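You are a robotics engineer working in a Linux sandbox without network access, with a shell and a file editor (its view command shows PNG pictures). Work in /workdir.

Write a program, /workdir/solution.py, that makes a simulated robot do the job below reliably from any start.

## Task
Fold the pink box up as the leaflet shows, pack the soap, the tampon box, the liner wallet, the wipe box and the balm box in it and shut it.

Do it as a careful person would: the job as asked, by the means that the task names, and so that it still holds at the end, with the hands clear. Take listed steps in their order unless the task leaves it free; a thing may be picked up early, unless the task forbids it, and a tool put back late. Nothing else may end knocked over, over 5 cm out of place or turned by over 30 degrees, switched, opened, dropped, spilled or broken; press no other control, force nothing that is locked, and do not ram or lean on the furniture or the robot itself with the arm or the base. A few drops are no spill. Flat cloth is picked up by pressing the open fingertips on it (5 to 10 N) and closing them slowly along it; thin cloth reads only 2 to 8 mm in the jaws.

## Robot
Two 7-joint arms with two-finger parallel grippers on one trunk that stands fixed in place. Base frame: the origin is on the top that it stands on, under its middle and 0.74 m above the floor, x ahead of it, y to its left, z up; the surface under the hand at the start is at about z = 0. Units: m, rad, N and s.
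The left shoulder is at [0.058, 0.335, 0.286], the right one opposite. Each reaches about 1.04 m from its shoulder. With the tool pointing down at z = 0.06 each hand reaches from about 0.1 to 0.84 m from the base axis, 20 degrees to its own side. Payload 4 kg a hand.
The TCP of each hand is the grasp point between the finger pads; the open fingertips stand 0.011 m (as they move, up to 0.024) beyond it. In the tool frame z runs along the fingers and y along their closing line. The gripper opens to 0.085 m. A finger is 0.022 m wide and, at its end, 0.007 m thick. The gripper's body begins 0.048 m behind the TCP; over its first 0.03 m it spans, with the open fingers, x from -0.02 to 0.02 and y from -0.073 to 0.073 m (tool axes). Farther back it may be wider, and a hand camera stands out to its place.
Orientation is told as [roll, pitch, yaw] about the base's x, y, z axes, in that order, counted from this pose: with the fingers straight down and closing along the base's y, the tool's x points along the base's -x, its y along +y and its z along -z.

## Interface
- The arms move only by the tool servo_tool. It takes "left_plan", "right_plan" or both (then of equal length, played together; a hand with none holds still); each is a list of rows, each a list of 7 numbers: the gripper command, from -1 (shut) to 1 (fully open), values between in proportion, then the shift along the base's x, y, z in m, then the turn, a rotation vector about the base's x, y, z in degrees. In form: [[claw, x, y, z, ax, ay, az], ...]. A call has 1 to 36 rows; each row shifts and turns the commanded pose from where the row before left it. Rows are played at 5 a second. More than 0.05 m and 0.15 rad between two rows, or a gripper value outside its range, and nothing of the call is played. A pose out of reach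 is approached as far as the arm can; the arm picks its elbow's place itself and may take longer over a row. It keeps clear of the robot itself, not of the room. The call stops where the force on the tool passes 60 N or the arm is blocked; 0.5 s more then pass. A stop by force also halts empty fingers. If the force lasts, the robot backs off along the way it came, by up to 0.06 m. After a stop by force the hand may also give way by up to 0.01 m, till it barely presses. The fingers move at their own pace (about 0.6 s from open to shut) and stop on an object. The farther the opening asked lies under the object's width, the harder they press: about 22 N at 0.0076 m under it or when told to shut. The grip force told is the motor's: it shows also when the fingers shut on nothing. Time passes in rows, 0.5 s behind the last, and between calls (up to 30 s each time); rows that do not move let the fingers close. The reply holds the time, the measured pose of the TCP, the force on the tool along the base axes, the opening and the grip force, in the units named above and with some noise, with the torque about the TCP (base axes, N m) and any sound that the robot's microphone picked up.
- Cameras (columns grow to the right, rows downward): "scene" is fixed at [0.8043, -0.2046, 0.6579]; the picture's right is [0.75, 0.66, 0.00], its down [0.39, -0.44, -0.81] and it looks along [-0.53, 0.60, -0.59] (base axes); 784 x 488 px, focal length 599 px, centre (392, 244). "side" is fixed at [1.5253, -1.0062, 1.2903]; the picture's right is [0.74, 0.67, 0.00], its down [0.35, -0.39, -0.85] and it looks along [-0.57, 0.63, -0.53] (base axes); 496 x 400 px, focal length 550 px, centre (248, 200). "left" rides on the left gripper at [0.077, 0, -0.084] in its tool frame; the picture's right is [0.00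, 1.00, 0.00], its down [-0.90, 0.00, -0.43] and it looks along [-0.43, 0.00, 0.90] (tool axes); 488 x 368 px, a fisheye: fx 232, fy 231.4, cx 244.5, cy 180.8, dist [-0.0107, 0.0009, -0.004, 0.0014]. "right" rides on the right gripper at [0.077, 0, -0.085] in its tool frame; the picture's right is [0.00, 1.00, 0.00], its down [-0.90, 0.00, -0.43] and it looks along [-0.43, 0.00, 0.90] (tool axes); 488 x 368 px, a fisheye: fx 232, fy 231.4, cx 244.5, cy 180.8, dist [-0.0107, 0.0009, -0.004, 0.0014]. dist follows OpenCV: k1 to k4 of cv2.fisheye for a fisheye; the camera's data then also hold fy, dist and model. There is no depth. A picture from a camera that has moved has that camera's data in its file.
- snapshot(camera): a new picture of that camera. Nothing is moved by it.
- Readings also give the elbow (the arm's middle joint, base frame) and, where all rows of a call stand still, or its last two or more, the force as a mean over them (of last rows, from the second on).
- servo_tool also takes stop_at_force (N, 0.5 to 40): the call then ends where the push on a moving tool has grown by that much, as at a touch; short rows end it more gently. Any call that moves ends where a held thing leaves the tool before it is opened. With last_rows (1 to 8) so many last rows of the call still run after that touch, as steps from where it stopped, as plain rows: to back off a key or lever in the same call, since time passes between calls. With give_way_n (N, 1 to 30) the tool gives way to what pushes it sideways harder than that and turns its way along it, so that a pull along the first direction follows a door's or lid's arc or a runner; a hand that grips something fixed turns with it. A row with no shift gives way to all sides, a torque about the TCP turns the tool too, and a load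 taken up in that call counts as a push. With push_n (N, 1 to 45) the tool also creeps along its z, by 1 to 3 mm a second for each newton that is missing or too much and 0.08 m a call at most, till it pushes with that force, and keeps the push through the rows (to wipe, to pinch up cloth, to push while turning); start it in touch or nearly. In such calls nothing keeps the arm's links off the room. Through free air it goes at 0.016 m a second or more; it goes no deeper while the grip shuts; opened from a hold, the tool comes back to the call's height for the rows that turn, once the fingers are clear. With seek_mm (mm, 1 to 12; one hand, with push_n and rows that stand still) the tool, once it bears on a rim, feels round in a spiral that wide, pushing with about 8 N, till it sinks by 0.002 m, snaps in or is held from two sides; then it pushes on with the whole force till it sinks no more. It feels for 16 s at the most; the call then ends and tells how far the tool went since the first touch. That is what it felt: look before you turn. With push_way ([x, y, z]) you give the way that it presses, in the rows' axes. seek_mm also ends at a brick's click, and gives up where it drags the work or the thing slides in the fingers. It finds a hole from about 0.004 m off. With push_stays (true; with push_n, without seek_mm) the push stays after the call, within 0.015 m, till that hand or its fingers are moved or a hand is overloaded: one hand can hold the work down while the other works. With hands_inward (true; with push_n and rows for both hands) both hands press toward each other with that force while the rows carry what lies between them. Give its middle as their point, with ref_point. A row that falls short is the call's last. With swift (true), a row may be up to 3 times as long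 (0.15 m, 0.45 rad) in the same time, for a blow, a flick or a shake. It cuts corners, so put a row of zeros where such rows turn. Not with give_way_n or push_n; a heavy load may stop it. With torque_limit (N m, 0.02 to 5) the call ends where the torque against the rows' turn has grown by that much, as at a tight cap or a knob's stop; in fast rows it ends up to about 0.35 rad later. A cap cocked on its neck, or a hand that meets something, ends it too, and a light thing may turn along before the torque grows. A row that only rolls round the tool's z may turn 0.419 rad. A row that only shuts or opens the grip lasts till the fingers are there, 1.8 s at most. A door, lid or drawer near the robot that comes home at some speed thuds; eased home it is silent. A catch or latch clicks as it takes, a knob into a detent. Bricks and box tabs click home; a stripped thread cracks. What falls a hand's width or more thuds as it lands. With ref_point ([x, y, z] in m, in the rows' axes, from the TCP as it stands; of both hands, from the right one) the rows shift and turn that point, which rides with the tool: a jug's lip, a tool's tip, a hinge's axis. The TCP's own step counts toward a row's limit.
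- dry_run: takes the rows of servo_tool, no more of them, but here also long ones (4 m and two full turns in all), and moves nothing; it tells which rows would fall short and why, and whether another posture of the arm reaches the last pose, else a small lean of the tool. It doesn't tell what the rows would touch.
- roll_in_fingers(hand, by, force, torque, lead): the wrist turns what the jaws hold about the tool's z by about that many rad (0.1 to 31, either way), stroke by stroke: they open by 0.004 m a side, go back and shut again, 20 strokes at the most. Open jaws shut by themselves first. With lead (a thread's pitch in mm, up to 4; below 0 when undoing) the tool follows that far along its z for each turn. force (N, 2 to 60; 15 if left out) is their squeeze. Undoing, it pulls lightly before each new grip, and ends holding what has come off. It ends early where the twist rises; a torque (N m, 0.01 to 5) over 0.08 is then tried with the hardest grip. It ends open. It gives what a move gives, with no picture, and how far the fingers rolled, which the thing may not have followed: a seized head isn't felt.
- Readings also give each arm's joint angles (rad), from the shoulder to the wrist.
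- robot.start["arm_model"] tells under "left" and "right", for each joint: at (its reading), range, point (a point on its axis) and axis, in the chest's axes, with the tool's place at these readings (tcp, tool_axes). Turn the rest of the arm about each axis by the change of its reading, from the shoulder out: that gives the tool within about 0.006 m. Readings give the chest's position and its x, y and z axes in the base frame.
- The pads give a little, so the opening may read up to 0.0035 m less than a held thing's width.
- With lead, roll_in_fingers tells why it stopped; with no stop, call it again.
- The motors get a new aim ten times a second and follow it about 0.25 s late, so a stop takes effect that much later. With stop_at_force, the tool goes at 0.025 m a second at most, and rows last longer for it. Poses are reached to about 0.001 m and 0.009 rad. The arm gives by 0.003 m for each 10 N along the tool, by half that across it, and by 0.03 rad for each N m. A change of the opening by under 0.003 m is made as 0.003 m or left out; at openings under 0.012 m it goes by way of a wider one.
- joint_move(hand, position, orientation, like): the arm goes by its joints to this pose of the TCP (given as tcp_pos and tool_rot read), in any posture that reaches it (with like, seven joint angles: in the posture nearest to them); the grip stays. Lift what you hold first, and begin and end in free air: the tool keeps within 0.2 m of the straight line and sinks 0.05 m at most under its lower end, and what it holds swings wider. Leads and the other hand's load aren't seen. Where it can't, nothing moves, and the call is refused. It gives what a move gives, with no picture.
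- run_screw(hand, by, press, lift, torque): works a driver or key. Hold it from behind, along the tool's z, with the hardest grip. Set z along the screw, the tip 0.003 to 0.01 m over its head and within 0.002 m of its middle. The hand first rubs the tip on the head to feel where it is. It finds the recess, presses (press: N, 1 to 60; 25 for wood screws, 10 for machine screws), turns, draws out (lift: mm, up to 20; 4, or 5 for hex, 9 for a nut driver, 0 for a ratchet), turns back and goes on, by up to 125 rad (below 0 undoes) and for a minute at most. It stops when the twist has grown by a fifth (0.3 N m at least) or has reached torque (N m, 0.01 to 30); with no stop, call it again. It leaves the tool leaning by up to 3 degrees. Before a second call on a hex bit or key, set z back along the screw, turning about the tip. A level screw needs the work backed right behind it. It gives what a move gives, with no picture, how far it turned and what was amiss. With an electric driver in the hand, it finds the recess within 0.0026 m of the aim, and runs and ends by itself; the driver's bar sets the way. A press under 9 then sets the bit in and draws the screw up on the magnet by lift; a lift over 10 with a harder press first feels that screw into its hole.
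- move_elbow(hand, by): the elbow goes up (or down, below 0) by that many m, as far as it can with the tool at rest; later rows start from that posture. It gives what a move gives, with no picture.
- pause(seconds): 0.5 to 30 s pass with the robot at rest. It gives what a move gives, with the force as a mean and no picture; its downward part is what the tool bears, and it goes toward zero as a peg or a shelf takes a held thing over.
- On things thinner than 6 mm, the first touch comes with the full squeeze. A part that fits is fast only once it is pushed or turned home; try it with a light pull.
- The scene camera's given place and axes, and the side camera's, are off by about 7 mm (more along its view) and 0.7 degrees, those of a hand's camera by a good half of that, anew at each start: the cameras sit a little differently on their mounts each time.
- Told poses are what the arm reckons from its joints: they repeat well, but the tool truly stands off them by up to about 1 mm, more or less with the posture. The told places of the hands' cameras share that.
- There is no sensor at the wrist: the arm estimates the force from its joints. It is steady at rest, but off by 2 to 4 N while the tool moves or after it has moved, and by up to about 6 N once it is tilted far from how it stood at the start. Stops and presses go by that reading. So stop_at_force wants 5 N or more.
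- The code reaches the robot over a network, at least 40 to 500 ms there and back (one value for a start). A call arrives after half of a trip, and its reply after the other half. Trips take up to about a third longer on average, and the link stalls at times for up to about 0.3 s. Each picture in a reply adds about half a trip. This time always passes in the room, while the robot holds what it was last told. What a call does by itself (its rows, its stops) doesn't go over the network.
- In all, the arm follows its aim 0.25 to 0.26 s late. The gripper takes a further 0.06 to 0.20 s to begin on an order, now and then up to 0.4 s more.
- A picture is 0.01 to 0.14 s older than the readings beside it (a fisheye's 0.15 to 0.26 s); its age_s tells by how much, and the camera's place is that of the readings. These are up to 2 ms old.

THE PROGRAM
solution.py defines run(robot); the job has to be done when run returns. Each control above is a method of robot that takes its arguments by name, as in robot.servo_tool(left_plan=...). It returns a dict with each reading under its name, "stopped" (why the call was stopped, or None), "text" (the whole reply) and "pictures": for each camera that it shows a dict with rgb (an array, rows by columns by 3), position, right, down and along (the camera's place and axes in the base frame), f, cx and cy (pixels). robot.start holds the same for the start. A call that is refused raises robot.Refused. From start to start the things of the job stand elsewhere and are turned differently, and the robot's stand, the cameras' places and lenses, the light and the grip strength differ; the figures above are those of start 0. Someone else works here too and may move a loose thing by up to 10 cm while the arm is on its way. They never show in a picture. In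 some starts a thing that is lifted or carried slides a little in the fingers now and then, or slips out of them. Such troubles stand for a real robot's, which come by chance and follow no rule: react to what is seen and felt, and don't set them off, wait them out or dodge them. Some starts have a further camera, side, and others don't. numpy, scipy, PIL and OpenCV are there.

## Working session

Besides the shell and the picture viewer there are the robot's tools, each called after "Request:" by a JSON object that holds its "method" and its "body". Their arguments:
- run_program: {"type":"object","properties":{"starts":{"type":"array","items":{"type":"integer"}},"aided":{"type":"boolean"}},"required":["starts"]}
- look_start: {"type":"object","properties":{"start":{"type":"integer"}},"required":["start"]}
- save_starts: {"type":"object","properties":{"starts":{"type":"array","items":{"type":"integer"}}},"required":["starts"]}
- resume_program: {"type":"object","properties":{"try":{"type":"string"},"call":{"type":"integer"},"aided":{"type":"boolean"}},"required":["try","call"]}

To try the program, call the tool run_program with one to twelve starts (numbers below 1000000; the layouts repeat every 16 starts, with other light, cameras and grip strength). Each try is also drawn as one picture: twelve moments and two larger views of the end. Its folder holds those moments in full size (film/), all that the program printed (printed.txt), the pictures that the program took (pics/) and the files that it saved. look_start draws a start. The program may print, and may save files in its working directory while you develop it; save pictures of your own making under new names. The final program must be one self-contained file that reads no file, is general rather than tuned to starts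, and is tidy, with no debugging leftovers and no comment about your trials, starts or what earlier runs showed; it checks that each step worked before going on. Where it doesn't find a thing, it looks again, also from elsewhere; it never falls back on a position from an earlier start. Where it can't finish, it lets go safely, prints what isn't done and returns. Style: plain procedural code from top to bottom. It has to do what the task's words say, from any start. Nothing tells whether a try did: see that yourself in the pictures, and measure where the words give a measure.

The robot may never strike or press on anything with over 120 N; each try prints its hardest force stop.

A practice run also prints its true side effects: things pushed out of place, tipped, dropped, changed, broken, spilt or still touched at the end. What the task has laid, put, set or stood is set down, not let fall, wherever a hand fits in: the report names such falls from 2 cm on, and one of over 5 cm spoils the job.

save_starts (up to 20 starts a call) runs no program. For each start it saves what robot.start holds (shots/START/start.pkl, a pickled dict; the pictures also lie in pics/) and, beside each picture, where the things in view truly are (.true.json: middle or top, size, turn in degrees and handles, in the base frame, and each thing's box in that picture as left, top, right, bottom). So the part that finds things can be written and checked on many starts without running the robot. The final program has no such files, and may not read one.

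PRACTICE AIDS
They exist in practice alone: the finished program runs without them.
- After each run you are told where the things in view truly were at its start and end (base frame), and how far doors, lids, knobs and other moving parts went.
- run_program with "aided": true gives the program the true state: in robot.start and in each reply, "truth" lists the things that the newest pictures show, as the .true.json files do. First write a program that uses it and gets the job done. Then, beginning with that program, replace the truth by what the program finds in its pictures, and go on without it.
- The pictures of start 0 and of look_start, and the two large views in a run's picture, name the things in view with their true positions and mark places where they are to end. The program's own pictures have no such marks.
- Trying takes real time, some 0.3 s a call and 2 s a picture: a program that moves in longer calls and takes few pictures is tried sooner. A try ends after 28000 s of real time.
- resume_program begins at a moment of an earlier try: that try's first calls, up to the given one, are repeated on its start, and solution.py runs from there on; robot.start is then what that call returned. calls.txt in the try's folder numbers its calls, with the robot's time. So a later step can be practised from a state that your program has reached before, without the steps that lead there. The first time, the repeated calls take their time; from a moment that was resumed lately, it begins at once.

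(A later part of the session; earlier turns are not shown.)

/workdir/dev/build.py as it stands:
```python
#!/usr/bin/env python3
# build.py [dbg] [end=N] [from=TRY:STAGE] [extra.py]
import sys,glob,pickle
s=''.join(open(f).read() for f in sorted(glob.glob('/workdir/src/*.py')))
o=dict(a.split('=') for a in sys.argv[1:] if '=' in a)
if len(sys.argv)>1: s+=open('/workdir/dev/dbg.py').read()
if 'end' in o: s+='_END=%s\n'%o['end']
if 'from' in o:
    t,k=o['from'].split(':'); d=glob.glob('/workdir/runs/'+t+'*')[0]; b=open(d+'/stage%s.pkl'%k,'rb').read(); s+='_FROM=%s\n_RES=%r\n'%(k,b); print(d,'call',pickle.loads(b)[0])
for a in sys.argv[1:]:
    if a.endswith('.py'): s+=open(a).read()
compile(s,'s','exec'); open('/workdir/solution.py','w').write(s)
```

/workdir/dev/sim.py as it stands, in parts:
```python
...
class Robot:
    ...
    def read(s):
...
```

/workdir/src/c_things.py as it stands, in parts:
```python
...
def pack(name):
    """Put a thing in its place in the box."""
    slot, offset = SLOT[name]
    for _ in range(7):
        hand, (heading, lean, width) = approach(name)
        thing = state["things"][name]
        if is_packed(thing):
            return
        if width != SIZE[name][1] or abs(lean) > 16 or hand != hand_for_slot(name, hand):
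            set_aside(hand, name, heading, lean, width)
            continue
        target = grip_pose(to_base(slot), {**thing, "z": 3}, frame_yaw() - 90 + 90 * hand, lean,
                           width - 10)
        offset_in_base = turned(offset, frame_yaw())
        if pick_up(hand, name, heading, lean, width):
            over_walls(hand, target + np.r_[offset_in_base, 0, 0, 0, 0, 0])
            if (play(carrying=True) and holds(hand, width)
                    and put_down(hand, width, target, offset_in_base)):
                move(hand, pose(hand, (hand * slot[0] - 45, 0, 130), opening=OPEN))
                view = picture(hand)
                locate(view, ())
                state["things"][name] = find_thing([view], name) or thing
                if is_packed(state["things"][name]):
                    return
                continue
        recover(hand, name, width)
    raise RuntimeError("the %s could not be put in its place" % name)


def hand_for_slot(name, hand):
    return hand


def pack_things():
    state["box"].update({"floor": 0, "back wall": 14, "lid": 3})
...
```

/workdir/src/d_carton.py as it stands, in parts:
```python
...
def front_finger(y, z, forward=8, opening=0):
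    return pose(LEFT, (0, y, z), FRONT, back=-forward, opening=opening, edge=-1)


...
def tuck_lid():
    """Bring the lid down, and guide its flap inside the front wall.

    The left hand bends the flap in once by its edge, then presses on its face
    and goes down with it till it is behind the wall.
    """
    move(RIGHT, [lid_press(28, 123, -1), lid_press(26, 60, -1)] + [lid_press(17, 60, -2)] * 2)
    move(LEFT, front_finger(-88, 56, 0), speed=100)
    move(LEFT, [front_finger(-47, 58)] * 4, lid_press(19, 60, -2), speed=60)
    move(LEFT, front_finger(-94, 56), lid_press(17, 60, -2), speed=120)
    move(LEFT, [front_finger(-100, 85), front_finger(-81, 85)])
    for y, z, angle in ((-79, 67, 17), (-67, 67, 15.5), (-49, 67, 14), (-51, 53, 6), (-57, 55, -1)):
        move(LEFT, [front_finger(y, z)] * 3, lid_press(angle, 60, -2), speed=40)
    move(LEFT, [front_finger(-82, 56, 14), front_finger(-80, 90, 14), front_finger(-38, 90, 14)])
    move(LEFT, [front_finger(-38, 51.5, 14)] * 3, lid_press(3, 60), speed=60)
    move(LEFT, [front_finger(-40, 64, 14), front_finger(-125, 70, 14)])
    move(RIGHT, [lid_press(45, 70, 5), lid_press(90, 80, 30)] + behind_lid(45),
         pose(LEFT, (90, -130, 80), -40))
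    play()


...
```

```bash
cd /workdir && ls dev; cat dev/dbg.py 2>/dev/null | head -120
```

```text
build.py
cam.py
crop.py
dbg.py
e0.py
e1.py
e2.py
e3.py
e4.py
e5.py
e6.py
fine.py
lg.sh
lib.py
mk.sh
mont.py
rs.py
s1.py
s2.py
s3.py
s3_ok026.py
sim.py
sim2.py
tuck.py


# ======== debug wrapper (dev only)
import pickle as _pk, sys as _sys, time as _time, traceback as _tb
_D={'T':{},'seen':[],'n':0,'last':{}}
def _log(*a):
    with open('log.txt','a') as f: print(*a,file=f)
_AB={'left side':('LS',('side',-1)),'right side':('RS',('side',1)),'left front ear':('LFE',('front ear',-1)),'right front ear':('RFE',('front ear',1)),'left back ear':('LBE',('back ear',-1)),'right back ear':('RBE',('back ear',1)),'front wall':('FW','front wall'),'wall top':('WT','wall top'),'inner wall':('IW','inner wall'),'back wall':('BW','back wall'),'lid':('LID','lid'),'left lid wing':('LW',('wing',-1)),'right lid wing':('RW',('wing',1)),'lid flap':('FL','flap')}
_SH={k:a for a,k in _AB.values()}
def _truebox():
    b=_D['T']['pink box']; c=np.array(b['centre'])*1000; yaw=b['yaw']; ex=toward(yaw); ey=toward(yaw+90); num=0; den=1e4
    for n in _D['seen']:
        t=_D['T'][n]
        for k in ('centre','pivot'):
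            if n[9:] in ['front wall','wall top','inner wall','back wall','lid','lid flap']: d=np.array(t[k][:2])*1000-c[:2]; num+=-(d@ex)*(d@ey); den+=(d@ey)**2
            if n[9:] in ['left side','right side']: d=np.array(t[k][:2])*1000-c[:2]; num+=(d@ex)*(d@ey); den+=(d@ex)**2
    return c,yaw+np.degrees(num/den),b['tilt']
def _boxs(always=False):
    s=''
    if 'pink box' in _D['seen'] and 'box' in state:
        c,yaw,t=_truebox(); d=to_box(c[:2]); dy=wrap(yaw-state['box']['yaw'])
        if always or max(*abs(d),abs(c[2]-1.5),abs(dy)*2,t)>2.5: s+=' box(%.0f %.0f y%.1f%s)'%(*d,dy,' t%.0f'%t if t>1 else '')
    for n,(a,_) in _AB.items():
        if 'pink box '+n in _D['seen']:
            v=_D['T']['pink box '+n]['now']
            if abs(v-_D['last'].get(a,0))>=2: s+=' %s=%.0f'%(a,v); _D['last'][a]=v
    return s
def _who():
    f=_sys._getframe(1); L=[]
    while f: L.append(f.f_code.co_name); f=f.f_back
    return [n for n in L if n[0] not in '_<' and n not in('play','move','snapshot','picture','servo_tool','pause','locate','find_thing')][0]
class _Rob:
    def __init__(s,r): s.r=r; s.start=r.start; s.Refused=r.Refused; s._take(r.start)
    def _take(s,r):
        _D['seen']=[]
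        for t in r.get('truth') or []: _D['T'][t['name']]=t; _D['seen'].append(t['name'])
        if r.get('heard'): _log('  heard',r['heard'])
        if r.get('stopped'): _log('  STOP',r['stopped'][:110])
        for l in r['text'].split('\n'):
            if 'out of reach' in l: _log('  REACH',l[:20],l[58:170])
        return r
    def snapshot(s,**k): _D['n']+=1; return s._take(s.r.snapshot(**k))
    def pause(s,**k): _D['n']+=1; return s._take(s.r.pause(**k))
    def servo_tool(s,**k):
        _D['n']+=1; r=s._take(s.r.servo_tool(**k)); state['reply']=r; t=''
        if 'box' in state:
            for h in HANDS:
                p=1000*reading(h,'tcp_pos'); R=Rotation.from_euler('xyz',reading(h,'tool_rot')).as_matrix()@TOOL_DOWN; p=p+R[:,2]*tip_length(min(85,gap(h))); f=reading(h,'ft_force')
                if p[2]<70 or np.linalg.norm(f)>8 or r.get('stopped') or 1<gap(h)<12: t+=' %s(%.0f %.0f %.0f|%.0f %.0f %.0f|w%.0f)'%(NAME[h][0].upper(),*to_box(p[:2]),p[2],*turned(f[:2],-frame_yaw()),f[2],gap(h))
        t+=_boxs()
        if t: _log(('[%d|%.0f] %s%s'%(_D['n'],r['time_s'],_who(),t)).replace('-0 ','0 ').replace('-0|','0|'))
        return r
_locate,_find=locate,find_thing
def locate(view,folds):
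    ok=_locate(view,folds); b=state['box']
    _log(('  see %s m%.2f (%.0f %.0f %.1f) '%(ok,b['match'],b['x'],b['y'],b['yaw'])+' '.join('%s~%.0f'%(_SH.get(k,k),b[k]) for k in folds)+_boxs(True)).replace('-0 ','0 ')); return ok
def find_thing(views,name,*a,**k):
    t=_find(views,name,*a,**k); s='  %s %s: '%(_who(),name[:4])
    if t:
        s+='(%.0f %.0f %.0f) h%d m%.2f'%(t['x'],t['y'],t['yaw'],t['size'][2],t['match'])
        if name in _D['T']: u=_D['T'][name]; s+=' err(%.0f %.0f %.0f) z%.0f'%(t['x']-1000*u['centre'][0],t['y']-1000*u['centre'][1],wrap(t['yaw']-u['yaw']-90*(name[0]=='t'),180),1000*u['centre'][2])
    if _who()!='clear_work_area' or t: _log(s.replace('-0 ','0 '))
    return t
def _wrapstep(i,f):
    def _g():
        play(); _log('== %d %s call %d t %.0f cpu %.0f'%(i,f.__name__,_D['n'],state['reply']['time_s'],_time.process_time()))
        _pk.dump((_D['n'],{k:v for k,v in state.items() if k not in('robot','reply')}),open('stage%d.pkl'%i,'wb'))
        if i>=globals().get('_END',99): raise RuntimeError('dev end')
        try: f()
        except Exception as e: _log('FAIL',repr(e) if isinstance(e,RuntimeError) else _tb.format_exc()); raise
        if i==0: _log('  blank m%.2f'%state['box']['match'],_boxs(True),'grip',reading(1,'grip_force'))
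        if i==len(_ALL)-1: _log('DONE')
    return _g
_ALL=[(t,_wrapstep(i,f)) for i,(t,f) in enumerate(STEPS)]
_run,_wake=run,wake_up
def wake_up(robot):
    if '_RES' not in globals(): return _wake(robot)
    _D['n'],st=_pk.loads(_RES); state.update(st,robot=robot); wait(.5)
def run(robot):
    STEPS[:]=_ALL[globals().get('_FROM',0):]; _run(_Rob(robot))
```

```bash
cd /workdir && python3 - <<'E'
import re
p='src/c_things.py'; s=open(p).read()
s=s.replace(" or hand != hand_for_slot(name, hand):",":").replace('''def hand_for_slot(name, hand):
    return hand


''','')
open(p,'w').write(s)
p='src/d_carton.py'; s=open(p).read()
s=s.replace("[front_finger(-47, 58)] * 4","[front_finger(-51, 58)] * 4")
open(p,'w').write(s)
E
dev/build.py dbg
```

```text
(no output)
```

Request:
{"method": "run_program", "body": {"starts": [14,10,1,13,6,3], "aided": true}}

```text
start 14: the program ran to its end; ended at 339 s after 110 calls; force stops 0; side effects: none; picture: runs/032_start14/film.png
truly, at the start (base frame, m): pink box middle [0.294, 0.231, 0.002], turned -88.0 degrees; soap middle [0.322, 0.003, 0.011], turned 6.0 degrees; pink box inside top [0.296, 0.231, 0.003], turned -88.0 degrees; tampon box middle [0.239, -0.088, 0.013], turned 135.0 degrees; liner wallet middle [0.399, -0.097, 0.009], turned -55.0 degrees; wipe box middle [0.218, 0.465, 0.01], turned -112.0 degrees; balm box middle [0.38, 0.6, 0.011], turned 104.0 degrees; pink box right back ear middle [0.395, 0.1, 0.002], turned to 0.0 degrees (shut 90.0, open 0.0); pink box right side middle [0.299, 0.097, 0.002], turned to 0.0 degrees (shut 90.0, open 0.0); pink box right lid wing middle [0.489, 0.113, 0.002], turned to 0.0 degrees (shut 90.0, open 0.0); pink box left lid wing middle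 [0.481, 0.361, 0.002], turned to 0.0 degrees (shut 90.0, open 0.0); pink box left back ear middle [0.386, 0.368, 0.002], turned to 0.0 degrees (shut 90.0, open 0.0); pink box right front ear middle [0.2, 0.093, 0.002], turned to -0.0 degrees (shut 90.0, open 0.0); pink box back wall middle [0.391, 0.234, 0.002], turned to -0.0 degrees (shut 90.0, open 0.0); pink box lid middle [0.482, 0.237, 0.002], turned to -0.0 degrees (shut 90.0, open 0.0); pink box left side middle [0.29, 0.365, 0.002], turned to 0.0 degrees (shut 90.0, open 0.0)
truly, at the end (base frame, m): pink box middle [0.399, -0.001, 0.002], turned 90.0 degrees; soap middle [0.422, -0.017, 0.014], turned 89.0 degrees; pink box inside top [0.398, -0.001, 0.003], turned 90.0 degrees; tampon box middle [0.411, -0.252, 0.013], turned 0.0 degrees; liner wallet middle [0.366, -0.324, 0.009], turned -90.0 degrees; wipe box middle [0.218, 0.465, 0.01], turned -112.0 degrees; balm box middle [0.38, 0.6, 0.011], turned 104.0 degrees; pink box wall top middle [0.47, -0.001, 0.047], turned to 88.1 degrees (shut 90.0, open 0.0); pink box inner wall middle [0.467, -0.001, 0.025], turned to 91.0 degrees (shut 90.0, open 0.0); pink box front wall middle [0.474, -0.002, 0.024], turned to 89.3 degrees (shut 90.0, open 0.0); pink box left front ear middle [0.47, -0.085, 0.024], turned to 89.6 degrees (shut 90.0, open 0.0); pink box left side middle [0.399, -0.113, 0.024], turned to 89.2 degrees (shut 90.0, open 0.0); pink box right front ear middle [0.471, 0.082, 0.024], turned to 89.6 degrees (shut 90.0, open 0.0); pink box left back ear middle [0.327, -0.087, 0.024], turned to 86.5 degrees (shut 90.0, open 0.0); pink box right side middle [0.4, 0.111, 0.024], turned to 89.2 degrees (shut 90.0, open 0.0); pink box back wall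 middle [0.303, 0.0, 0.008], turned to 15.8 degrees (shut 90.0, open 0.0)
truly, parts that move: pink box right back ear turns from 90 (shut) to 0 (open) degrees: 0 at the start, -9.4 to 87.2 on the way, 86.9 at the end; pink box right side turns from 90 (shut) to 0 (open) degrees: 0 at the start, 0 to 140.4 on the way, 89.2 at the end; pink box right lid wing turns from 90 (shut) to 0 (open) degrees: 0 at the start, 0 to 172 on the way, 94.4 at the end; pink box left lid wing turns from 90 (shut) to 0 (open) degrees: 0 at the start, 0 to 172 on the way, 94.6 at the end; pink box left back ear turns from 90 (shut) to 0 (open) degrees: 0 at the start, -14.9 to 86.9 on the way, 86.5 at the end; pink box right front ear turns from 90 (shut) to 0 (open) degrees: -0 at the start, -9.1 to 157.3 on the way, 89.6 at the end; pink box back wall turns from 90 (shut) to 0 (open) degrees: -0 at the start, -0 to 16.8 on the way, 15.8 at the end; pink box lid turns from 90 (shut) to 0 (open) degrees: -0 at the start, -0 to 1.5 on the way, 1.5 at the end
Stopped: the soap could not be made out.
Not done: packing the things, shutting the lid.

start 10: the program ran to its end; ended at 505 s after 187 calls; force stops 1, the hardest at 69 N; side effects: none; picture: runs/032_start10/film.png
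truly, at the start (base frame, m): pink box middle [0.279, 0.144, 0.002], turned 93.0 degrees; soap middle [0.301, -0.105, 0.011], turned -23.0 degrees; pink box inside top [0.277, 0.144, 0.003], turned 93.0 degrees; tampon box middle [0.396, -0.187, 0.013], turned 35.0 degrees; liner wallet middle [0.187, -0.209, 0.009], turned 124.0 degrees; wipe box middle [0.153, 0.363, 0.01], turned 73.0 degrees; balm box middle [0.303, 0.392, 0.011], turned 139.0 degrees; pink box left front ear middle [0.386, 0.016, 0.002], turned to -0.0 degrees (shut 90.0, open 0.0); pink box left side middle [0.287, 0.01, 0.002], turned to 0.0 degrees (shut 90.0, open 0.0); pink box right front ear middle [0.37, 0.284, 0.002], turned to -0.0 degrees (shut 90.0, open 0.0); pink box front wall middle [0.375, 0.15, 0.002], turned to -0.0 degrees (shut 90.0, open 0.0); pink box wall top middle [0.401, 0.151, 0.002], turned to -0.0 degrees (shut 90.0, open 0.0); pink box inner wall middle [0.427, 0.153, 0.002], turned to 0.0 degrees (shut 90.0, open 0.0); pink box left back ear middle [0.191, 0.005, 0.002], turned to 0.0 degrees (shut 90.0, open 0.0); pink box right side middle [0.271, 0.278, 0.002], turned to 0.0 degrees (shut 90.0, open 0.0); pink box back wall middle [0.182, 0.139, 0.002], turned to -0.0 degrees (shut 90.0, open 0.0)
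truly, at the end (base frame, m): pink box middle [0.408, 0.005, 0.002], turned 92.0 degrees; soap middle [0.429, -0.005, 0.014], turned 96.0 degrees; pink box inside top [0.407, 0.005, 0.003], turned 92.0 degrees; tampon box middle [0.422, -0.066, 0.016], turned 179.0 degrees; liner wallet middle [0.367, 0.053, 0.012], turned -89.0 degrees; wipe box middle [0.37, -0.028, 0.013], turned -87.0 degrees; balm box middle [0.425, 0.066, 0.014], turned -89.0 degrees; pink box right lid wing middle [0.332, 0.108, 0.104], turned to 93.4 degrees (shut 90.0, open 0.0); pink box left lid wing middle [0.34, -0.104, 0.104], turned to 93.3 degrees (shut 90.0, open 0.0); pink box lid flap middle [0.348, 0.002, 0.181], turned to 49.2 degrees (shut 90.0, open 0.0); pink box lid middle [0.319, 0.001, 0.104], turned to 49.9 degrees (shut 90.0, open 0.0); pink box left side middle [0.413, -0.107, 0.024], turned to 89.1 degrees (shut 90.0, open 0.0); pink box right back ear middle [0.333, 0.088, 0.024], turned to 86.6 degrees (shut 90.0, open 0.0); pink box left back ear middle [0.34, -0.084, 0.024], turned to 87.3 degrees (shut 90.0, open 0.0); pink box left front ear middle [0.482, -0.076, 0.024], turned to 89.6 degrees (shut 90.0, open 0.0); pink box right side middle [0.404, 0.116, 0.024], turned to 89.1 degrees (shut 90.0, open 0.0)
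truly, parts that move: pink box left front ear turns from 90 (shut) to 0 (open) degrees: -0 at the start, -19.1 to 172 on the way, 89.6 at the end; pink box left side turns from 90 (shut) to 0 (open) degrees: 0 at the start, 0 to 144.4 on the way, 89.1 at the end; pink box right front ear turns from 90 (shut) to 0 (open) degrees: -0 at the start, -18 to 146.2 on the way, 89.6 at the end; pink box front wall turns from 90 (shut) to 0 (open) degrees: -0 at the start, -0 to 91 on the way, 89.3 at the end; pink box wall top turns from 90 (shut) to 0 (open) degrees: -0 at the start, -0 to 97.7 on the way, 88.6 at the end; pink box inner wall turns from 90 (shut) to 0 (open) degrees: 0 at the start, 0 to 108.9 on the way, 90.5 at the end; pink box left back ear turns from 90 (shut) to 0 (open) degrees: 0 at the start, -19.5 to 90.1 on the way, 87.3 at the end; pink box right side turns from 90 (shut) to 0 (open) degrees: 0 at the start, 0 to 144 on the way, 89.1 at the end
Stopped: the box is not to be seen in the shape that it should have.
Not done: shutting the lid.

start 1: the program ran to its end; ended at 374 s after 118 calls; force stops 0; side effects: none; picture: runs/032_start1/film.png
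truly, at the start (base frame, m): pink box middle [0.227, 0.264, 0.002], turned 71.0 degrees; soap middle [0.439, 0.1, 0.011], turned -61.0 degrees; pink box inside top [0.226, 0.264, 0.003], turned 71.0 degrees; tampon box middle [0.16, 0.02, 0.013], turned -116.0 degrees; liner wallet middle [0.304, -0.011, 0.009], turned -84.0 degrees; wipe box middle [0.326, 0.533, 0.01], turned 137.0 degrees; balm box middle [0.34, 0.664, 0.011], turned 10.0 degrees; pink box left front ear middle [0.279, 0.105, 0.002], turned to -0.0 degrees (shut 90.0, open 0.0); pink box right front ear middle [0.364, 0.359, 0.002], turned to -0.0 degrees (shut 90.0, open 0.0); pink box right side middle [0.27, 0.391, 0.002], turned to 0.0 degrees (shut 90.0, open 0.0); pink box inner wall middle [0.368, 0.216, 0.002], turned to 0.0 degrees (shut 90.0, open 0.0); pink box wall top middle [0.343, 0.225, 0.002], turned to -0.0 degrees (shut 90.0, open 0.0); pink box left side middle [0.184, 0.137, 0.002], turned to 0.0 degrees (shut 90.0, open 0.0); pink box front wall middle [0.319, 0.233, 0.002], turned to -0.0 degrees (shut 90.0, open 0.0); pink box right back ear middle [0.179, 0.421, 0.002], turned to 0.0 degrees (shut 90.0, open 0.0)
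truly, at the end (base frame, m): pink box middle [0.4, -0.006, 0.002], turned 89.0 degrees; soap middle [0.425, -0.015, 0.014], turned 90.0 degrees; pink box inside top [0.398, -0.006, 0.003], turned 89.0 degrees; tampon box middle [0.41, -0.251, 0.013], turned -180.0 degrees; liner wallet middle [0.365, -0.327, 0.009], turned -90.0 degrees; wipe box middle [0.326, 0.533, 0.01], turned 137.0 degrees; balm box middle [0.34, 0.664, 0.011], turned 10.0 degrees; pink box left side middle [0.399, -0.118, 0.024], turned to 89.1 degrees (shut 90.0, open 0.0); pink box left front ear middle [0.47, -0.09, 0.024], turned to 89.6 degrees (shut 90.0, open 0.0); pink box left back ear middle [0.326, -0.092, 0.024], turned to 84.7 degrees (shut 90.0, open 0.0); pink box left lid wing middle [0.218, -0.11, 0.051], turned to 94.8 degrees (shut 90.0, open 0.0); pink box right side middle [0.401, 0.106, 0.024], turned to 89.1 degrees (shut 90.0, open 0.0); pink box wall top middle [0.471, -0.006, 0.047], turned to 87.2 degrees (shut 90.0, open 0.0); pink box inner wall middle [0.467, -0.006, 0.025], turned to 91.9 degrees (shut 90.0, open 0.0); pink box front wall middle [0.474, -0.006, 0.024], turned to 89.3 degrees (shut 90.0, open 0.0); pink box right back ear middle [0.328, 0.081, 0.024], turned to 86.8 degrees (shut 90.0, open 0.0)
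truly, parts that move: pink box left front ear turns from 90 (shut) to 0 (open) degrees: -0 at the start, -16.3 to 171.3 on the way, 89.6 at the end; pink box right front ear turns from 90 (shut) to 0 (open) degrees: -0 at the start, -16.6 to 155.3 on the way, 89.6 at the end; pink box right side turns from 90 (shut) to 0 (open) degrees: 0 at the start, 0 to 143.4 on the way, 89.1 at the end; pink box inner wall turns from 90 (shut) to 0 (open) degrees: 0 at the start, 0 to 109.6 on the way, 91.9 at the end; pink box wall top turns from 90 (shut) to 0 (open) degrees: -0 at the start, -0 to 96.9 on the way, 87.2 at the end; pink box left side turns from 90 (shut) to 0 (open) degrees: 0 at the start, 0 to 143.3 on the way, 89.1 at the end; pink box front wall turns from 90 (shut) to 0 (open) degrees: -0 at the start, -0 to 90.8 on the way, 89.3 at the end; pink box right back ear turns from 90 (shut) to 0 (open) degrees: 0 at the start, -17 to 87.1 on the way, 86.8 at the end
Stopped: the tampon box could not be made out.
Not done: packing the things, shutting the lid.

start 13: the program ran to its end; ended at 473 s after 166 calls; force stops 1, the hardest at 80 N; side effects: none; picture: runs/032_start13/film.png
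truly, at the start (base frame, m): pink box middle [0.272, 0.237, 0.002], turned 97.0 degrees; soap middle [0.284, -0.123, 0.011], turned -31.0 degrees; pink box inside top [0.271, 0.237, 0.003], turned 97.0 degrees; tampon box middle [0.273, -0.033, 0.013], turned -167.0 degrees; liner wallet middle [0.092, -0.063, 0.009], turned 180.0 degrees; wipe box middle [0.39, 0.465, 0.01], turned 22.0 degrees; balm box middle [0.226, 0.606, 0.011], turned 105.0 degrees; pink box left front ear middle [0.388, 0.117, 0.002], turned to -0.0 degrees (shut 90.0, open 0.0); pink box right front ear middle [0.353, 0.383, 0.002], turned to -0.0 degrees (shut 90.0, open 0.0); pink box left side middle [0.29, 0.104, 0.002], turned to 0.0 degrees (shut 90.0, open 0.0); pink box front wall middle [0.368, 0.249, 0.002], turned to -0.0 degrees (shut 90.0, open 0.0); pink box left back ear middle [0.194, 0.092, 0.002], turned to 0.0 degrees (shut 90.0, open 0.0); pink box wall top middle [0.394, 0.253, 0.002], turned to -0.0 degrees (shut 90.0, open 0.0); pink box inner wall middle [0.419, 0.256, 0.002], turned to 0.0 degrees (shut 90.0, open 0.0); pink box right side middle [0.255, 0.37, 0.002], turned to 0.0 degrees (shut 90.0, open 0.0); pink box back wall middle [0.176, 0.224, 0.002], turned to -0.0 degrees (shut 90.0, open 0.0)
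truly, at the end (base frame, m): pink box middle [0.393, -0.017, 0.002], turned 94.0 degrees; soap middle [0.419, -0.028, 0.014], turned 96.0 degrees; pink box inside top [0.391, -0.017, 0.003], turned 94.0 degrees; tampon box middle [0.413, -0.09, 0.016], turned 0.0 degrees; liner wallet middle [0.355, 0.023, 0.012], turned -87.0 degrees; wipe box middle [0.36, -0.051, 0.013], turned 93.0 degrees; balm box middle [0.415, 0.051, 0.014], turned -87.0 degrees; pink box left lid wing middle [0.327, -0.128, 0.104], turned to 92.7 degrees (shut 90.0, open 0.0); pink box lid flap middle [0.328, -0.021, 0.185], turned to 33.9 degrees (shut 90.0, open 0.0); pink box lid middle [0.303, -0.023, 0.104], turned to 49.8 degrees (shut 90.0, open 0.0); pink box right lid wing middle [0.314, 0.084, 0.104], turned to 92.7 degrees (shut 90.0, open 0.0); pink box left back ear middle [0.326, -0.108, 0.024], turned to 87.3 degrees (shut 90.0, open 0.0); pink box left side middle [0.4, -0.129, 0.024], turned to 89.0 degrees (shut 90.0, open 0.0); pink box right side middle [0.386, 0.095, 0.024], turned to 89.0 degrees (shut 90.0, open 0.0); pink box back wall middle [0.304, -0.023, 0.019], turned to 50.8 degrees (shut 90.0, open 0.0); pink box left front ear middle [0.469, -0.096, 0.025], turned to 89.6 degrees (shut 90.0, open 0.0)
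truly, parts that move: pink box left front ear turns from 90 (shut) to 0 (open) degrees: -0 at the start, -19.3 to 172 on the way, 89.6 at the end; pink box right front ear turns from 90 (shut) to 0 (open) degrees: -0 at the start, -17.9 to 155.9 on the way, 89.6 at the end; pink box left side turns from 90 (shut) to 0 (open) degrees: 0 at the start, 0 to 144.4 on the way, 89 at the end; pink box front wall turns from 90 (shut) to 0 (open) degrees: -0 at the start, -1.3 to 90.9 on the way, 89.7 at the end; pink box left back ear turns from 90 (shut) to 0 (open) degrees: 0 at the start, -19.7 to 87.3 on the way, 87.3 at the end; pink box wall top turns from 90 (shut) to 0 (open) degrees: -0 at the start, -0 to 97.1 on the way, 86.7 at the end; pink box inner wall turns from 90 (shut) to 0 (open) degrees: 0 at the start, 0 to 108.9 on the way, 92.4 at the end; pink box right side turns from 90 (shut) to 0 (open) degrees: 0 at the start, 0 to 143.9 on the way, 89 at the end
Stopped: the box is not to be seen in the shape that it should have.
Not done: shutting the lid.

start 6: the program ran to its end; ended at 304 s after 87 calls; force stops 0; side effects: care box front is still touched; care box roll is still touched; care box inner is still touched; picture: runs/032_start6/film.png
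truly, at the start (base frame, m): pink box middle [0.312, 0.349, 0.002], turned 113.0 degrees; soap middle [0.108, 0.013, 0.011], turned 23.0 degrees; pink box inside top [0.311, 0.348, 0.003], turned 113.0 degrees; tampon box middle [0.345, 0.034, 0.013], turned 49.0 degrees; liner wallet middle [0.449, 0.038, 0.009], turned -91.0 degrees; wipe box middle [0.447, 0.605, 0.01], turned 63.0 degrees; balm box middle [0.346, 0.611, 0.011], turned -103.0 degrees; pink box right front ear middle [0.352, 0.511, 0.002], turned to -0.0 degrees (shut 90.0, open 0.0); pink box inner wall middle [0.449, 0.406, 0.002], turned to 0.0 degrees (shut 90.0, open 0.0); pink box wall top middle [0.426, 0.396, 0.002], turned to -0.0 degrees (shut 90.0, open 0.0); pink box front wall middle [0.402, 0.386, 0.002], turned to -0.0 degrees (shut 90.0, open 0.0); pink box right side middle [0.261, 0.473, 0.002], turned to 0.0 degrees (shut 90.0, open 0.0); pink box left back ear middle [0.275, 0.188, 0.002], turned to 0.0 degrees (shut 90.0, open 0.0); pink box left side middle [0.364, 0.225, 0.002], turned to 0.0 degrees (shut 90.0, open 0.0); pink box left lid wing middle [0.184, 0.161, 0.002], turned to 0.0 degrees (shut 90.0, open 0.0); pink box left front ear middle [0.456, 0.264, 0.002], turned to -0.0 degrees (shut 90.0, open 0.0)
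truly, at the end (base frame, m): pink box middle [0.416, 0.005, 0.159], turned 90.0 degrees; soap middle [0.365, -0.326, 0.011], turned -90.0 degrees; pink box inside top [0.415, 0.005, 0.161], turned 90.0 degrees; tampon box middle [0.41, -0.25, 0.013], turned 0.0 degrees; liner wallet middle [0.317, -0.251, 0.009], turned 91.0 degrees; wipe box middle [0.447, 0.605, 0.01], turned 63.0 degrees; balm box middle [0.346, 0.611, 0.011], turned -103.0 degrees; pink box front wall middle [0.493, 0.005, 0.168], turned to 89.4 degrees (shut 90.0, open 0.0); pink box inner wall middle [0.486, 0.005, 0.17], turned to 92.8 degrees (shut 90.0, open 0.0); pink box wall top middle [0.494, 0.004, 0.19], turned to 86.2 degrees (shut 90.0, open 0.0); pink box right front ear middle [0.49, 0.088, 0.169], turned to 89.6 degrees (shut 90.0, open 0.0); pink box right side middle [0.42, 0.116, 0.182], turned to 89.2 degrees (shut 90.0, open 0.0); pink box left front ear middle [0.49, -0.079, 0.168], turned to 89.6 degrees (shut 90.0, open 0.0); pink box left lid wing middle [0.234, -0.119, 0.213], turned to 0.4 degrees (shut 90.0, open 0.0); pink box right back ear middle [0.349, 0.091, 0.195], turned to 86.2 degrees (shut 90.0, open 0.0); pink box left side middle [0.42, -0.107, 0.18], turned to 89.2 degrees (shut 90.0, open 0.0)
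truly, parts that move: pink box right front ear turns from 90 (shut) to 0 (open) degrees: -0 at the start, -16.8 to 153.6 on the way, 89.6 at the end; pink box inner wall turns from 90 (shut) to 0 (open) degrees: 0 at the start, 0 to 108.9 on the way, 92.8 at the end; pink box wall top turns from 90 (shut) to 0 (open) degrees: -0 at the start, -0 to 97.7 on the way, 86.2 at the end; pink box front wall turns from 90 (shut) to 0 (open) degrees: -0 at the start, -0 to 92.2 on the way, 89.4 at the end; pink box right side turns from 90 (shut) to 0 (open) degrees: 0 at the start, 0 to 143.5 on the way, 89.2 at the end; pink box left back ear turns from 90 (shut) to 0 (open) degrees: 0 at the start, -17.1 to 87.5 on the way, 87.2 at the end; pink box left side turns from 90 (shut) to 0 (open) degrees: 0 at the start, 0 to 143.4 on the way, 89.2 at the end; pink box left lid wing turns from 90 (shut) to 0 (open) degrees: 0 at the start, 0 to 0.4 on the way, 0.4 at the end
Stopped: the lid could not be taken by its flap.
Not done: folding the back wall and the flap, folding the wings, packing the things, shutting the lid.

start 3: the program ran to its end; ended at 184 s after 63 calls; force stops 1, the hardest at 69 N; side effects: none; picture: runs/032_start3/film.png
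truly, at the start (base frame, m): pink box middle [0.398, 0.241, 0.002], turned 77.0 degrees; soap middle [0.132, 0.073, 0.011], turned 62.0 degrees; pink box inside top [0.397, 0.242, 0.003], turned 77.0 degrees; tampon box middle [0.23, -0.052, 0.013], turned -77.0 degrees; liner wallet middle [0.352, 0.028, 0.009], turned -122.0 degrees; wipe box middle [0.354, 0.472, 0.01], turned -126.0 degrees; balm box middle [0.443, 0.509, 0.011], turned -116.0 degrees; pink box left side middle [0.368, 0.11, 0.002], turned to 0.0 degrees (shut 90.0, open 0.0); pink box left front ear middle [0.465, 0.089, 0.002], turned to -0.0 degrees (shut 90.0, open 0.0); pink box left back ear middle [0.275, 0.132, 0.002], turned to 0.0 degrees (shut 90.0, open 0.0); pink box front wall middle [0.493, 0.22, 0.002], turned to -0.0 degrees (shut 90.0, open 0.0); pink box wall top middle [0.518, 0.214, 0.002], turned to -0.0 degrees (shut 90.0, open 0.0); pink box left lid wing middle [0.184, 0.163, 0.002], turned to 0.0 degrees (shut 90.0, open 0.0); pink box back wall middle [0.304, 0.263, 0.002], turned to -0.0 degrees (shut 90.0, open 0.0); pink box inner wall middle [0.543, 0.208, 0.002], turned to -0.0 degrees (shut 90.0, open 0.0); pink box right back ear middle [0.334, 0.393, 0.002], turned to 0.0 degrees (shut 90.0, open 0.0)
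truly, at the end (base frame, m): pink box middle [0.379, -0.005, 0.002], turned 85.0 degrees; soap middle [0.316, -0.255, 0.011], turned -90.0 degrees; pink box inside top [0.378, -0.005, 0.003], turned 85.0 degrees; tampon box middle [0.366, -0.325, 0.013], turned -180.0 degrees; liner wallet middle [0.412, -0.253, 0.009], turned 90.0 degrees; wipe box middle [0.354, 0.472, 0.01], turned -126.0 degrees; balm box middle [0.443, 0.509, 0.011], turned -116.0 degrees; pink box inner wall middle [0.472, -0.014, 0.063], turned to 23.7 degrees (shut 90.0, open 0.0); pink box wall top middle [0.482, -0.015, 0.039], turned to 42.7 degrees (shut 90.0, open 0.0); pink box front wall middle [0.468, -0.013, 0.019], turned to 49.7 degrees (shut 90.0, open 0.0); pink box left front ear middle [0.443, -0.097, 0.027], turned to 88.7 degrees (shut 90.0, open 0.0); pink box left side middle [0.369, -0.119, 0.024], turned to 84.3 degrees (shut 90.0, open 0.0); pink box left back ear middle [0.3, -0.087, 0.026], turned to 87.6 degrees (shut 90.0, open 0.0); pink box right front ear middle [0.458, 0.072, 0.026], turned to 87.9 degrees (shut 90.0, open 0.0); pink box right side middle [0.389, 0.107, 0.024], turned to 86.1 degrees (shut 90.0, open 0.0); pink box right back ear middle [0.311, 0.089, 0.026], turned to 77.0 degrees (shut 90.0, open 0.0)
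truly, parts that move: pink box left side turns from 90 (shut) to 0 (open) degrees: 0 at the start, 0 to 140.6 on the way, 84.3 at the end; pink box left front ear turns from 90 (shut) to 0 (open) degrees: -0 at the start, -9.7 to 172 on the way, 88.7 at the end; pink box left back ear turns from 90 (shut) to 0 (open) degrees: 0 at the start, -10 to 87.6 on the way, 87.6 at the end; pink box front wall turns from 90 (shut) to 0 (open) degrees: -0 at the start, -0 to 93.9 on the way, 49.7 at the end; pink box wall top turns from 90 (shut) to 0 (open) degrees: -0 at the start, -0 to 78.1 on the way, 42.7 at the end; pink box left lid wing turns from 90 (shut) to 0 (open) degrees: 0 at the start, 0 to 0 on the way, 0 at the end; pink box back wall turns from 90 (shut) to 0 (open) degrees: -0 at the start, -0 to 0.3 on the way, 0.1 at the end; pink box inner wall turns from 90 (shut) to 0 (open) degrees: -0 at the start, -0 to 40.3 on the way, 23.7 at the end
Stopped: the front wall did not lock.
Not done: folding the front wall, folding the back wall and the flap, folding the wings, packing the things, shutting the lid.
```

```bash
cd /workdir; cut -c1-150 runs/032_start14/log.txt | sed -n '/== 7/,$p'; echo; cut -c1-150 runs/032_start1/log.txt | sed -n '/== 7/,$p'
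```

```text
== 7 pack_things call 84 t 282 cpu 13
  see True m0.97 (400 -2 89.2) BW~14 FL~43 box(1 1 y0.5)
  approach soap: (316 -251 89) h22 m0.98 err(1 1 -1) z11
  approach soap: (315 -254 90) h22 m0.96 err(0 -2 -0) z11
[91|299] pick_up R(-256 83 6|0 0 0|w58)
[92|300] pick_up R(-255 82 8|-1 1 -2|w42)
[93|302] pick_up R(-255 83 41|1 0 -1|w42)
[94|308] pack R(-10 -22 67|0 0 -1|w42)
[95|309] put_down R(-10 -23 11|1 0 -1|w42)
  see True m0.98 (399 -1 89.1)  box(0 0 y0.5)
  pack soap: (422 -18 89) h22 m0.96 err(0 -1 -0) z14
  approach soap: (425 -15 90) h42 m0.89 err(3 2 1) z14
  approach soap: (422 -19 89) h22 m0.93 err(0 -2 -0) z14
  approach soap: (425 -16 89) h42 m0.89 err(3 1 0) z14
  approach soap: (422 -19 89) h22 m0.93 err(0 -2 0) z14
  approach soap: (425 -16 90) h42 m0.89 err(3 1 1) z14
  approach soap: (422 -19 89) h22 m0.93 err(0 -2 -0) z14
FAIL RuntimeError('the soap could not be made out')

== 7 pack_things call 88 t 291 cpu 15
  see True m0.98 (400 -6 89.7) BW~14 FL~46 box(0 0 y-0.2)
  approach soap: (315 -251 90) h22 m0.97 err(0 0 -0) z11
  approach soap: (316 -253 90) h22 m0.96 err(1 -2 0) z11
  approach soap: (315 -251 90) h22 m0.97 err(0 0 -0) z11
  approach soap: (315 -253 90) h22 m0.97 err(0 -2 -0) z11
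[99|321] pick_up R(-248 82 8|1 -2 -1|w58)
[100|323] pick_up R(-247 82 8|0 -3 -2|w42)
[101|324] pick_up R(-248 82 42|-2 0 -1|w42)
[102|330] pack R(-8 -24 68|0 0 -1|w42)
[103|332] put_down R(-9 -25 12|1 0 -2|w42)
  see True m0.98 (400 -6 90.0)  box(0 0 y-0.4)
  pack soap: (425 -15 90) h22 m0.95 err(0 0 -0) z14
  approach tamp: (410 -249 89) h26 m0.97 err(0 2 -1) z13
  approach tamp: (410 -252 90) h26 m0.98 err(0 -1 0) z13
  approach tamp: (410 -250 90) h26 m0.96 err(0 1 -0) z13
  approach tamp: (411 -252 90) h26 m0.95 err(1 -1 0) z13
  approach tamp: (410 -250 90) h26 m0.97 err(0 1 -0) z13
  approach tamp: (411 -252 90) h26 m0.96 err(1 -1 0) z13
FAIL RuntimeError('the tampon box could not be made out')
```

```bash
cd /workdir && cut -c1-170 runs/032_start10/log.txt | sed -n '/== 8/,$p'; echo; cut -c1-170 runs/032_start13/log.txt | sed -n '/== 8/,$p'; echo; cut -c1-170 runs/032_start6/log.txt | sed -n '/== 5/,$p'; echo;  cut -c1-170 runs/032_start3/log.txt | sed -n '/== 3/,$p'
```

```text
== 8 shut_lid call 161 t 428 cpu 21
[165|436] centre_box L(54 -70 14|0 -1 0|w10)
[169|449] swing_lid L(15 -61 52|2 3 17|w0) R(-1 294 2|2 3 -1|w0)
[170|455] swing_lid L(0 -119 57|0 0 -1|w0) LID=52
[171|464] tuck_lid L(-1 -66 54|0 1 -1|w0) R(0 22 57|-1 3 18|w0) box(1 9 y0.2) LBE=90 BW=91 LID=86 FL=29
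[172|471] tuck_lid box(1 9 y0.2) BW=51 LID=50 FL=42
[173|475] lid_rise box(1 9 y0.2) LBE=87
[176|482] swing_lid L(16 -62 52|3 3 20|w0)
  STOP stopped in row 11 (right hand): the force on the tool passed its limit at 69 N (the readings are from after th
[177|485] swing_lid L(18 -68 51|-1 1 -1|w0) R(4 3 146|0 -2 0|w0) box(6 -44 y2.3) LID=57 FL=49
[178|490] lid_rise box(6 -44 y2.6) LID=50
[181|496] lid_rise box(-11 -41 y42.4)
[184|502] lid_rise box(-6 -44 y-17.2)
FAIL RuntimeError('the box is not to be seen in the shape that it should have')
[187|505] let_go box(-16 -58 y-18.3)

== 8 shut_lid call 140 t 398 cpu 18
[144|406] centre_box L(56 -73 13|0 0 -1|w10)
[148|419] swing_lid L(16 -66 52|4 0 19|w0) R(0 298 0|1 -2 1|w0)
[149|425] swing_lid L(1 -121 55|-1 0 -1|w0) LID=52
[150|435] tuck_lid L(1 -70 53|1 0 0|w0) R(0 26 56|-1 1 19|w0) box(0 6 y0.6) RBE=90 BW=91 LID=87 FL=24
[151|442] tuck_lid box(0 6 y0.4) BW=52 LID=50 FL=34
[152|446] lid_rise box(0 6 y0.3) RBE=88
[155|453] swing_lid L(16 -66 51|1 0 15|w0)
  STOP stopped in row 11 (right hand): the force on the tool passed its limit at 80 N (the readings are from after th
[156|456] swing_lid L(18 -75 52|2 -3 1|w0) R(6 6 150|-2 1 11|w0) box(2 -8 y0.0) LID=61
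[157|460] lid_rise box(-17 -24 y3.7) LID=50
[160|464] lid_rise box(-2 -65 y6.4)
[163|469] lid_rise box(-42 -24 y12.5)
FAIL RuntimeError('the box is not to be seen in the shape that it should have')
[166|472] let_go box(-5 -1 y0.7)

== 5 fold_back call 74 t 248 cpu 16
[75|253] fold_back L(29 -72 12|-1 -1 0|w9)
  STOP stopped in row 36 (right hand): the arm was blocked (upper arm on something outside); the commanded pose is no
[76|263] fold_back L(29 -82 12|-1 0 0|w9) R(-162 133 316|1 0 -1|w80) box(0 -23 y-0.1 t45)
  STOP stopped in row 4 (right hand): the arm was blocked (upper arm on something outside); the commanded pose is now
[77|266] look L(29 -82 12|-1 0 -1|w9) R(-118 127 317|0 0 2|w80) box(0 -23 y-1.1 t45)
  see True m0.88 (402 -4 93.3) BW~88 box(3 -21 y-4.4 t45)
[79|271] fold_back L(30 -71 12|0 0 0|w10) IW=92 BW=10
  STOP stopped in row 36 (right hand): the arm was blocked (upper arm on something outside); the commanded pose is no
[80|280] fold_back L(30 -80 12|0 -2 0|w9) R(-161 141 316|1 1 0|w80) box(1 -22 y0.0 t45)
  STOP stopped in row 2 (right hand): the arm was blocked (upper arm on something outside); the commanded pose is now
[81|282] look L(30 -80 12|0 -1 -1|w9) R(-164 139 316|2 0 -1|w80) box(1 -22 y0.1 t45)
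  see True m0.88 (402 -3 93.1) BW~89 box(3 -20 y-3.1 t45)
[83|288] fold_back L(30 -71 11|0 0 0|w9) box(4 1 y-0.0) WT=88
  STOP stopped in row 36 (right hand): the arm was blocked (upper arm on something outside); the commanded pose is no
[84|297] fold_back L(30 -81 12|-1 -1 0|w9) R(-161 140 315|0 0 2|w80) box(4 -23 y0.0 t45)
  STOP stopped in row 2 (right hand): the arm was blocked; the commanded pose is now the measured one
[85|299] look L(30 -81 12|-1 -1 0|w9) R(-162 139 315|0 0 0|w80) box(4 -23 y-0.1 t45)
  see True m0.89 (404 2 92.2) BW~89 box(2 -19 y-2.2 t45)
FAIL RuntimeError('the lid could not be taken by its flap')
[87|304] let_go box(3 -12 y-2.4 t11)

== 3 fold_ears call 50 t 137 cpu 10
[51|145] sweep_ears L(82 -52 6|-3 -1 0|w0) R(-55 -2 5|-10 3 26|w0) box(-8 -2 y1.2) RS=83 RFE=157 RBE=87
[52|149] sweep_ears box(-5 -1 y1.5) RFE=88
[53|152] look box(-5 -1 y1.5)
  see True m0.99 (392 -18 90.7) RS~84 RFE~91 RBE~90 box(4 3 y0.4)
[55|160] sweep_ears L(52 -2 5|4 5 28|w0) R(-92 -38 8|5 -3 1|w0) box(13 9 y-4.7) LS=56 LFE=172 LBE=88
[56|163] sweep_ears box(13 9 y-4.7) LS=76 LFE=90
[57|166] look box(13 9 y-4.7)
  see True m0.99 (382 -6 85.4) LS~75 LFE~86 LBE~90 box(1 -1 y0.7)
== 4 fold_front call 58 t 166 cpu 11
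[59|174] roll_front L(66 34 5|4 7 35|w0) R(-52 -51 65|-1 -3 4|w0) LFE=109 RFE=137 FW=94 WT=49 IW=13
  STOP stopped in row 13 (right hand): the force on the tool passed its limit at 69 N (the readings are from after th
[60|177] roll_front L(66 34 6|1 0 4|w0) R(-51 -47 39|0 -1 1|w0) LS=89 RS=88 LFE=91 RFE=90 FW=84 WT=78 IW=40
[61|182] look box(0 3 y-0.6) LS=84 RS=86 LFE=89 RBE=77 FW=50 WT=43 IW=24
  see True m0.97 (381 -6 84.8) FW~53 box(1 2 y-0.1)
FAIL RuntimeError('the front wall did not lock')
```

```bash
cd /workdir && for s in 14 10 1 13 6 3; do echo "-- $s"; grep -E "roll_front|STOP|REACH|seat_tabs|sweep_ears L" runs/032_start$s/log.txt | cut -c1-135 | head -12; done; ls runs/032_start10; head -c 600 runs/032_start10/calls.txt
```

```text
-- 14
[53|166] sweep_ears L(83 -48 7|0 0 3|w0) R(-55 -1 4|-7 1 28|w0) box(-5 -2 y0.1) RS=82 RFE=157 RBE=87
[57|182] sweep_ears L(54 -2 5|3 5 25|w0) R(-94 -34 6|4 -1 1|w0) LS=75 LFE=172 LBE=87
[58|185] sweep_ears LS=86 LFE=91
[61|197] roll_front L(66 35 5|5 5 37|w0) R(-52 -50 64|0 -4 4|w0) LFE=112 RFE=104 FW=92 WT=54 IW=13
[62|200] roll_front L(66 35 5|4 5 36|w0) R(-52 -33 2|-2 2 12|w0) LS=90 RS=90 LFE=90 RFE=90 FW=89 WT=97 IW=58
[65|216] seat_tabs L(62 -74 49|5 5 19|w0) R(-62 -74 49|-3 1 18|w0) box(-2 -3 y-0.0 t4) WT=90 IW=89
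-- 10
[66|172] sweep_ears L(80 -50 6|-1 0 -2|w0) R(-52 -1 5|-5 2 26|w0) RFE=146 RBE=87
[70|187] sweep_ears L(51 -3 5|4 5 26|w0) R(-92 -34 7|8 0 -1|w0) box(3 -1 y0.1) LS=75 LFE=172 LBE=87
[74|201] roll_front L(64 34 5|3 6 35|w0) R(-50 -50 65|1 -4 4|w0) LFE=100 RFE=99 FW=91 WT=56 IW=12
[75|205] roll_front L(64 34 5|2 6 34|w0) R(-51 -33 3|0 3 13|w0) LS=91 RS=91 LFE=92 RFE=92 WT=98 IW=54
[77|216] seat_tabs L(59 -74 48|1 3 17|w0) R(-60 -72 44|1 3 8|w0) box(-2 -8 y0.7 t3) RFE=90 WT=89 IW=90
  STOP stopped in row 13 (left hand): the arm was blocked (arm near the other arm); the commanded pose is now the mea
  STOP stopped in row 11 (right hand): the force on the tool passed its limit at 69 N (the readings are from after th
-- 1
[57|173] sweep_ears L(81 -49 7|-1 0 0|w0) R(-50 -1 5|-6 4 26|w0) box(-6 -3 y0.5) RS=84 RFE=155 RBE=87
[61|188] sweep_ears L(52 -1 5|5 3 27|w0) R(-94 -36 7|0 -1 0|w0) box(0 -3 y-0.2) LS=83 LFE=171 LBE=85
[62|192] sweep_ears LS=86 LFE=90
[65|203] roll_front L(65 36 5|0 3 35|w0) R(-49 -51 67|-1 -5 3|w0) box(-1 3 y-0.9) LFE=96 RFE=96 FW=91 WT=52 IW=11
[66|208] roll_front L(65 35 5|0 3 35|w0) R(-50 -33 3|-4 3 10|w0) LS=90 RS=90 LFE=90 RFE=90 FW=88 WT=97 IW=58
[69|223] seat_tabs L(61 -75 49|1 1 18|w0) R(-60 -75 49|-4 0 17|w0) box(-2 -2 y0.1 t5) WT=88 IW=91
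-- 13
[51|145] sweep_ears L(81 -51 7|-1 1 1|w0) R(-52 -2 5|-5 0 27|w0) box(-5 -4 y-0.1) RFE=156 RBE=88
[55|159] sweep_ears L(52 -6 5|5 2 25|w0) R(-91 -33 7|3 0 1|w0) box(2 -3 y-0.1) LS=78 LFE=172 LBE=87
[59|175] roll_front L(63 34 5|2 8 34|w0) R(-50 -48 66|1 -3 4|w0) LFE=99 RFE=99 FW=91 WT=56 IW=12
[60|179] roll_front L(63 34 5|2 8 33|w0) R(-51 -31 3|-1 3 11|w0) LS=90 RS=90 LFE=90 RFE=90 FW=89 WT=97 IW=54
[63|193] seat_tabs L(60 -76 50|2 0 19|w0) R(-61 -69 44|-1 2 8|w0) box(-4 -5 y0.7 t4) WT=86 IW=93
  STOP stopped in row 11 (right hand): the force on the tool passed its limit at 80 N (the readings are from after th
-- 6
  REACH right hand out of re  row 22 (row 22: joint 4 at its end (1 is at the shoulder); short by 0.005 m and 0.0 rad)
  REACH right hand out of re  row 6 (row 6: joint 4 at its end (1 is at the shoulder); short by 0.024 m and 0.0 rad)
[60|194] sweep_ears L(80 -49 8|-1 -2 0|w0) R(-53 -5 6|-7 0 28|w0) box(-4 -3 y0.2) RS=82 RFE=154 RBE=87
[64|210] sweep_ears L(50 0 5|5 6 26|w0) R(-91 -37 8|5 -2 3|w0) box(13 9 y-5.4) LS=63 LFE=172 LBE=88
[68|226] roll_front L(63 36 5|1 8 33|w0) R(-52 -50 65|0 -2 5|w0) LS=80 LFE=104 RFE=122 FW=92 WT=53 IW=13
[69|230] roll_front L(63 35 5|1 7 33|w0) R(-51 -34 3|0 5 15|w0) LS=91 RS=90 LFE=92 RFE=91 WT=98 IW=57
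[72|245] seat_tabs L(60 -75 49|4 2 17|w0) R(-62 -75 50|-2 2 20|w0) box(-2 -3 y-0.1 t4) WT=90 IW=89
  STOP stopped in row 36 (right hand): the arm was blocked (upper arm on something outside); the commanded pose is no
  STOP stopped in row 4 (right hand): the arm was blocked (upper arm on something outside); the commanded pose is now
  STOP stopped in row 36 (right hand): the arm was blocked (upper arm on something outside); the commanded pose is no
  STOP stopped in row 2 (right hand): the arm was blocked (upper arm on something outside); the commanded pose is now
  STOP stopped in row 36 (right hand): the arm was blocked (upper arm on something outside); the commanded pose is no
-- 3
[51|145] sweep_ears L(82 -52 6|-3 -1 0|w0) R(-55 -2 5|-10 3 26|w0) box(-8 -2 y1.2) RS=83 RFE=157 RBE=87
[55|160] sweep_ears L(52 -2 5|4 5 28|w0) R(-92 -38 8|5 -3 1|w0) box(13 9 y-4.7) LS=56 LFE=172 LBE=88
[59|174] roll_front L(66 34 5|4 7 35|w0) R(-52 -51 65|-1 -3 4|w0) LFE=109 RFE=137 FW=94 WT=49 IW=13
  STOP stopped in row 13 (right hand): the force on the tool passed its limit at 69 N (the readings are from after th
[60|177] roll_front L(66 34 6|1 0 4|w0) R(-51 -47 39|0 -1 1|w0) LS=89 RS=88 LFE=91 RFE=90 FW=84 WT=78 IW=40
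calls.txt
film
film.png
log.txt
pics
printed.txt
solution.py
stage0.pkl
stage1.pkl
stage2.pkl
stage3.pkl
stage4.pkl
stage5.pkl
stage6.pkl
stage7.pkl
stage8.pkl
1 3.3 s servo_tool
2 3.5 s snapshot
3 3.9 s snapshot
4 7.0 s servo_tool
5 7.3 s snapshot
6 7.8 s snapshot
7 10.9 s servo_tool
8 11.2 s snapshot
9 11.6 s snapshot
10 19.8 s servo_tool
11 20.1 s snapshot
12 22.4 s servo_tool
13 24.3 s servo_tool
14 25.5 s servo_tool
15 28.1 s servo_tool
16 29.5 s servo_tool
17 33.1 s servo_tool
18 33.4 s snapshot
19 36.4 s servo_tool
20 38.5 s servo_tool
21 40.7 s servo_tool
22 40.9 s snapshot
23 47.0 s servo_tool
24 47.3 s snapshot
25 47.7 s snapshot
26 50.8 s servo_tool
27 51.1 s snapshot
28 51.5 s snapshot
29 54.6 s servo_tool
30 54.9 s snapshot
31 55.4 s sna
```

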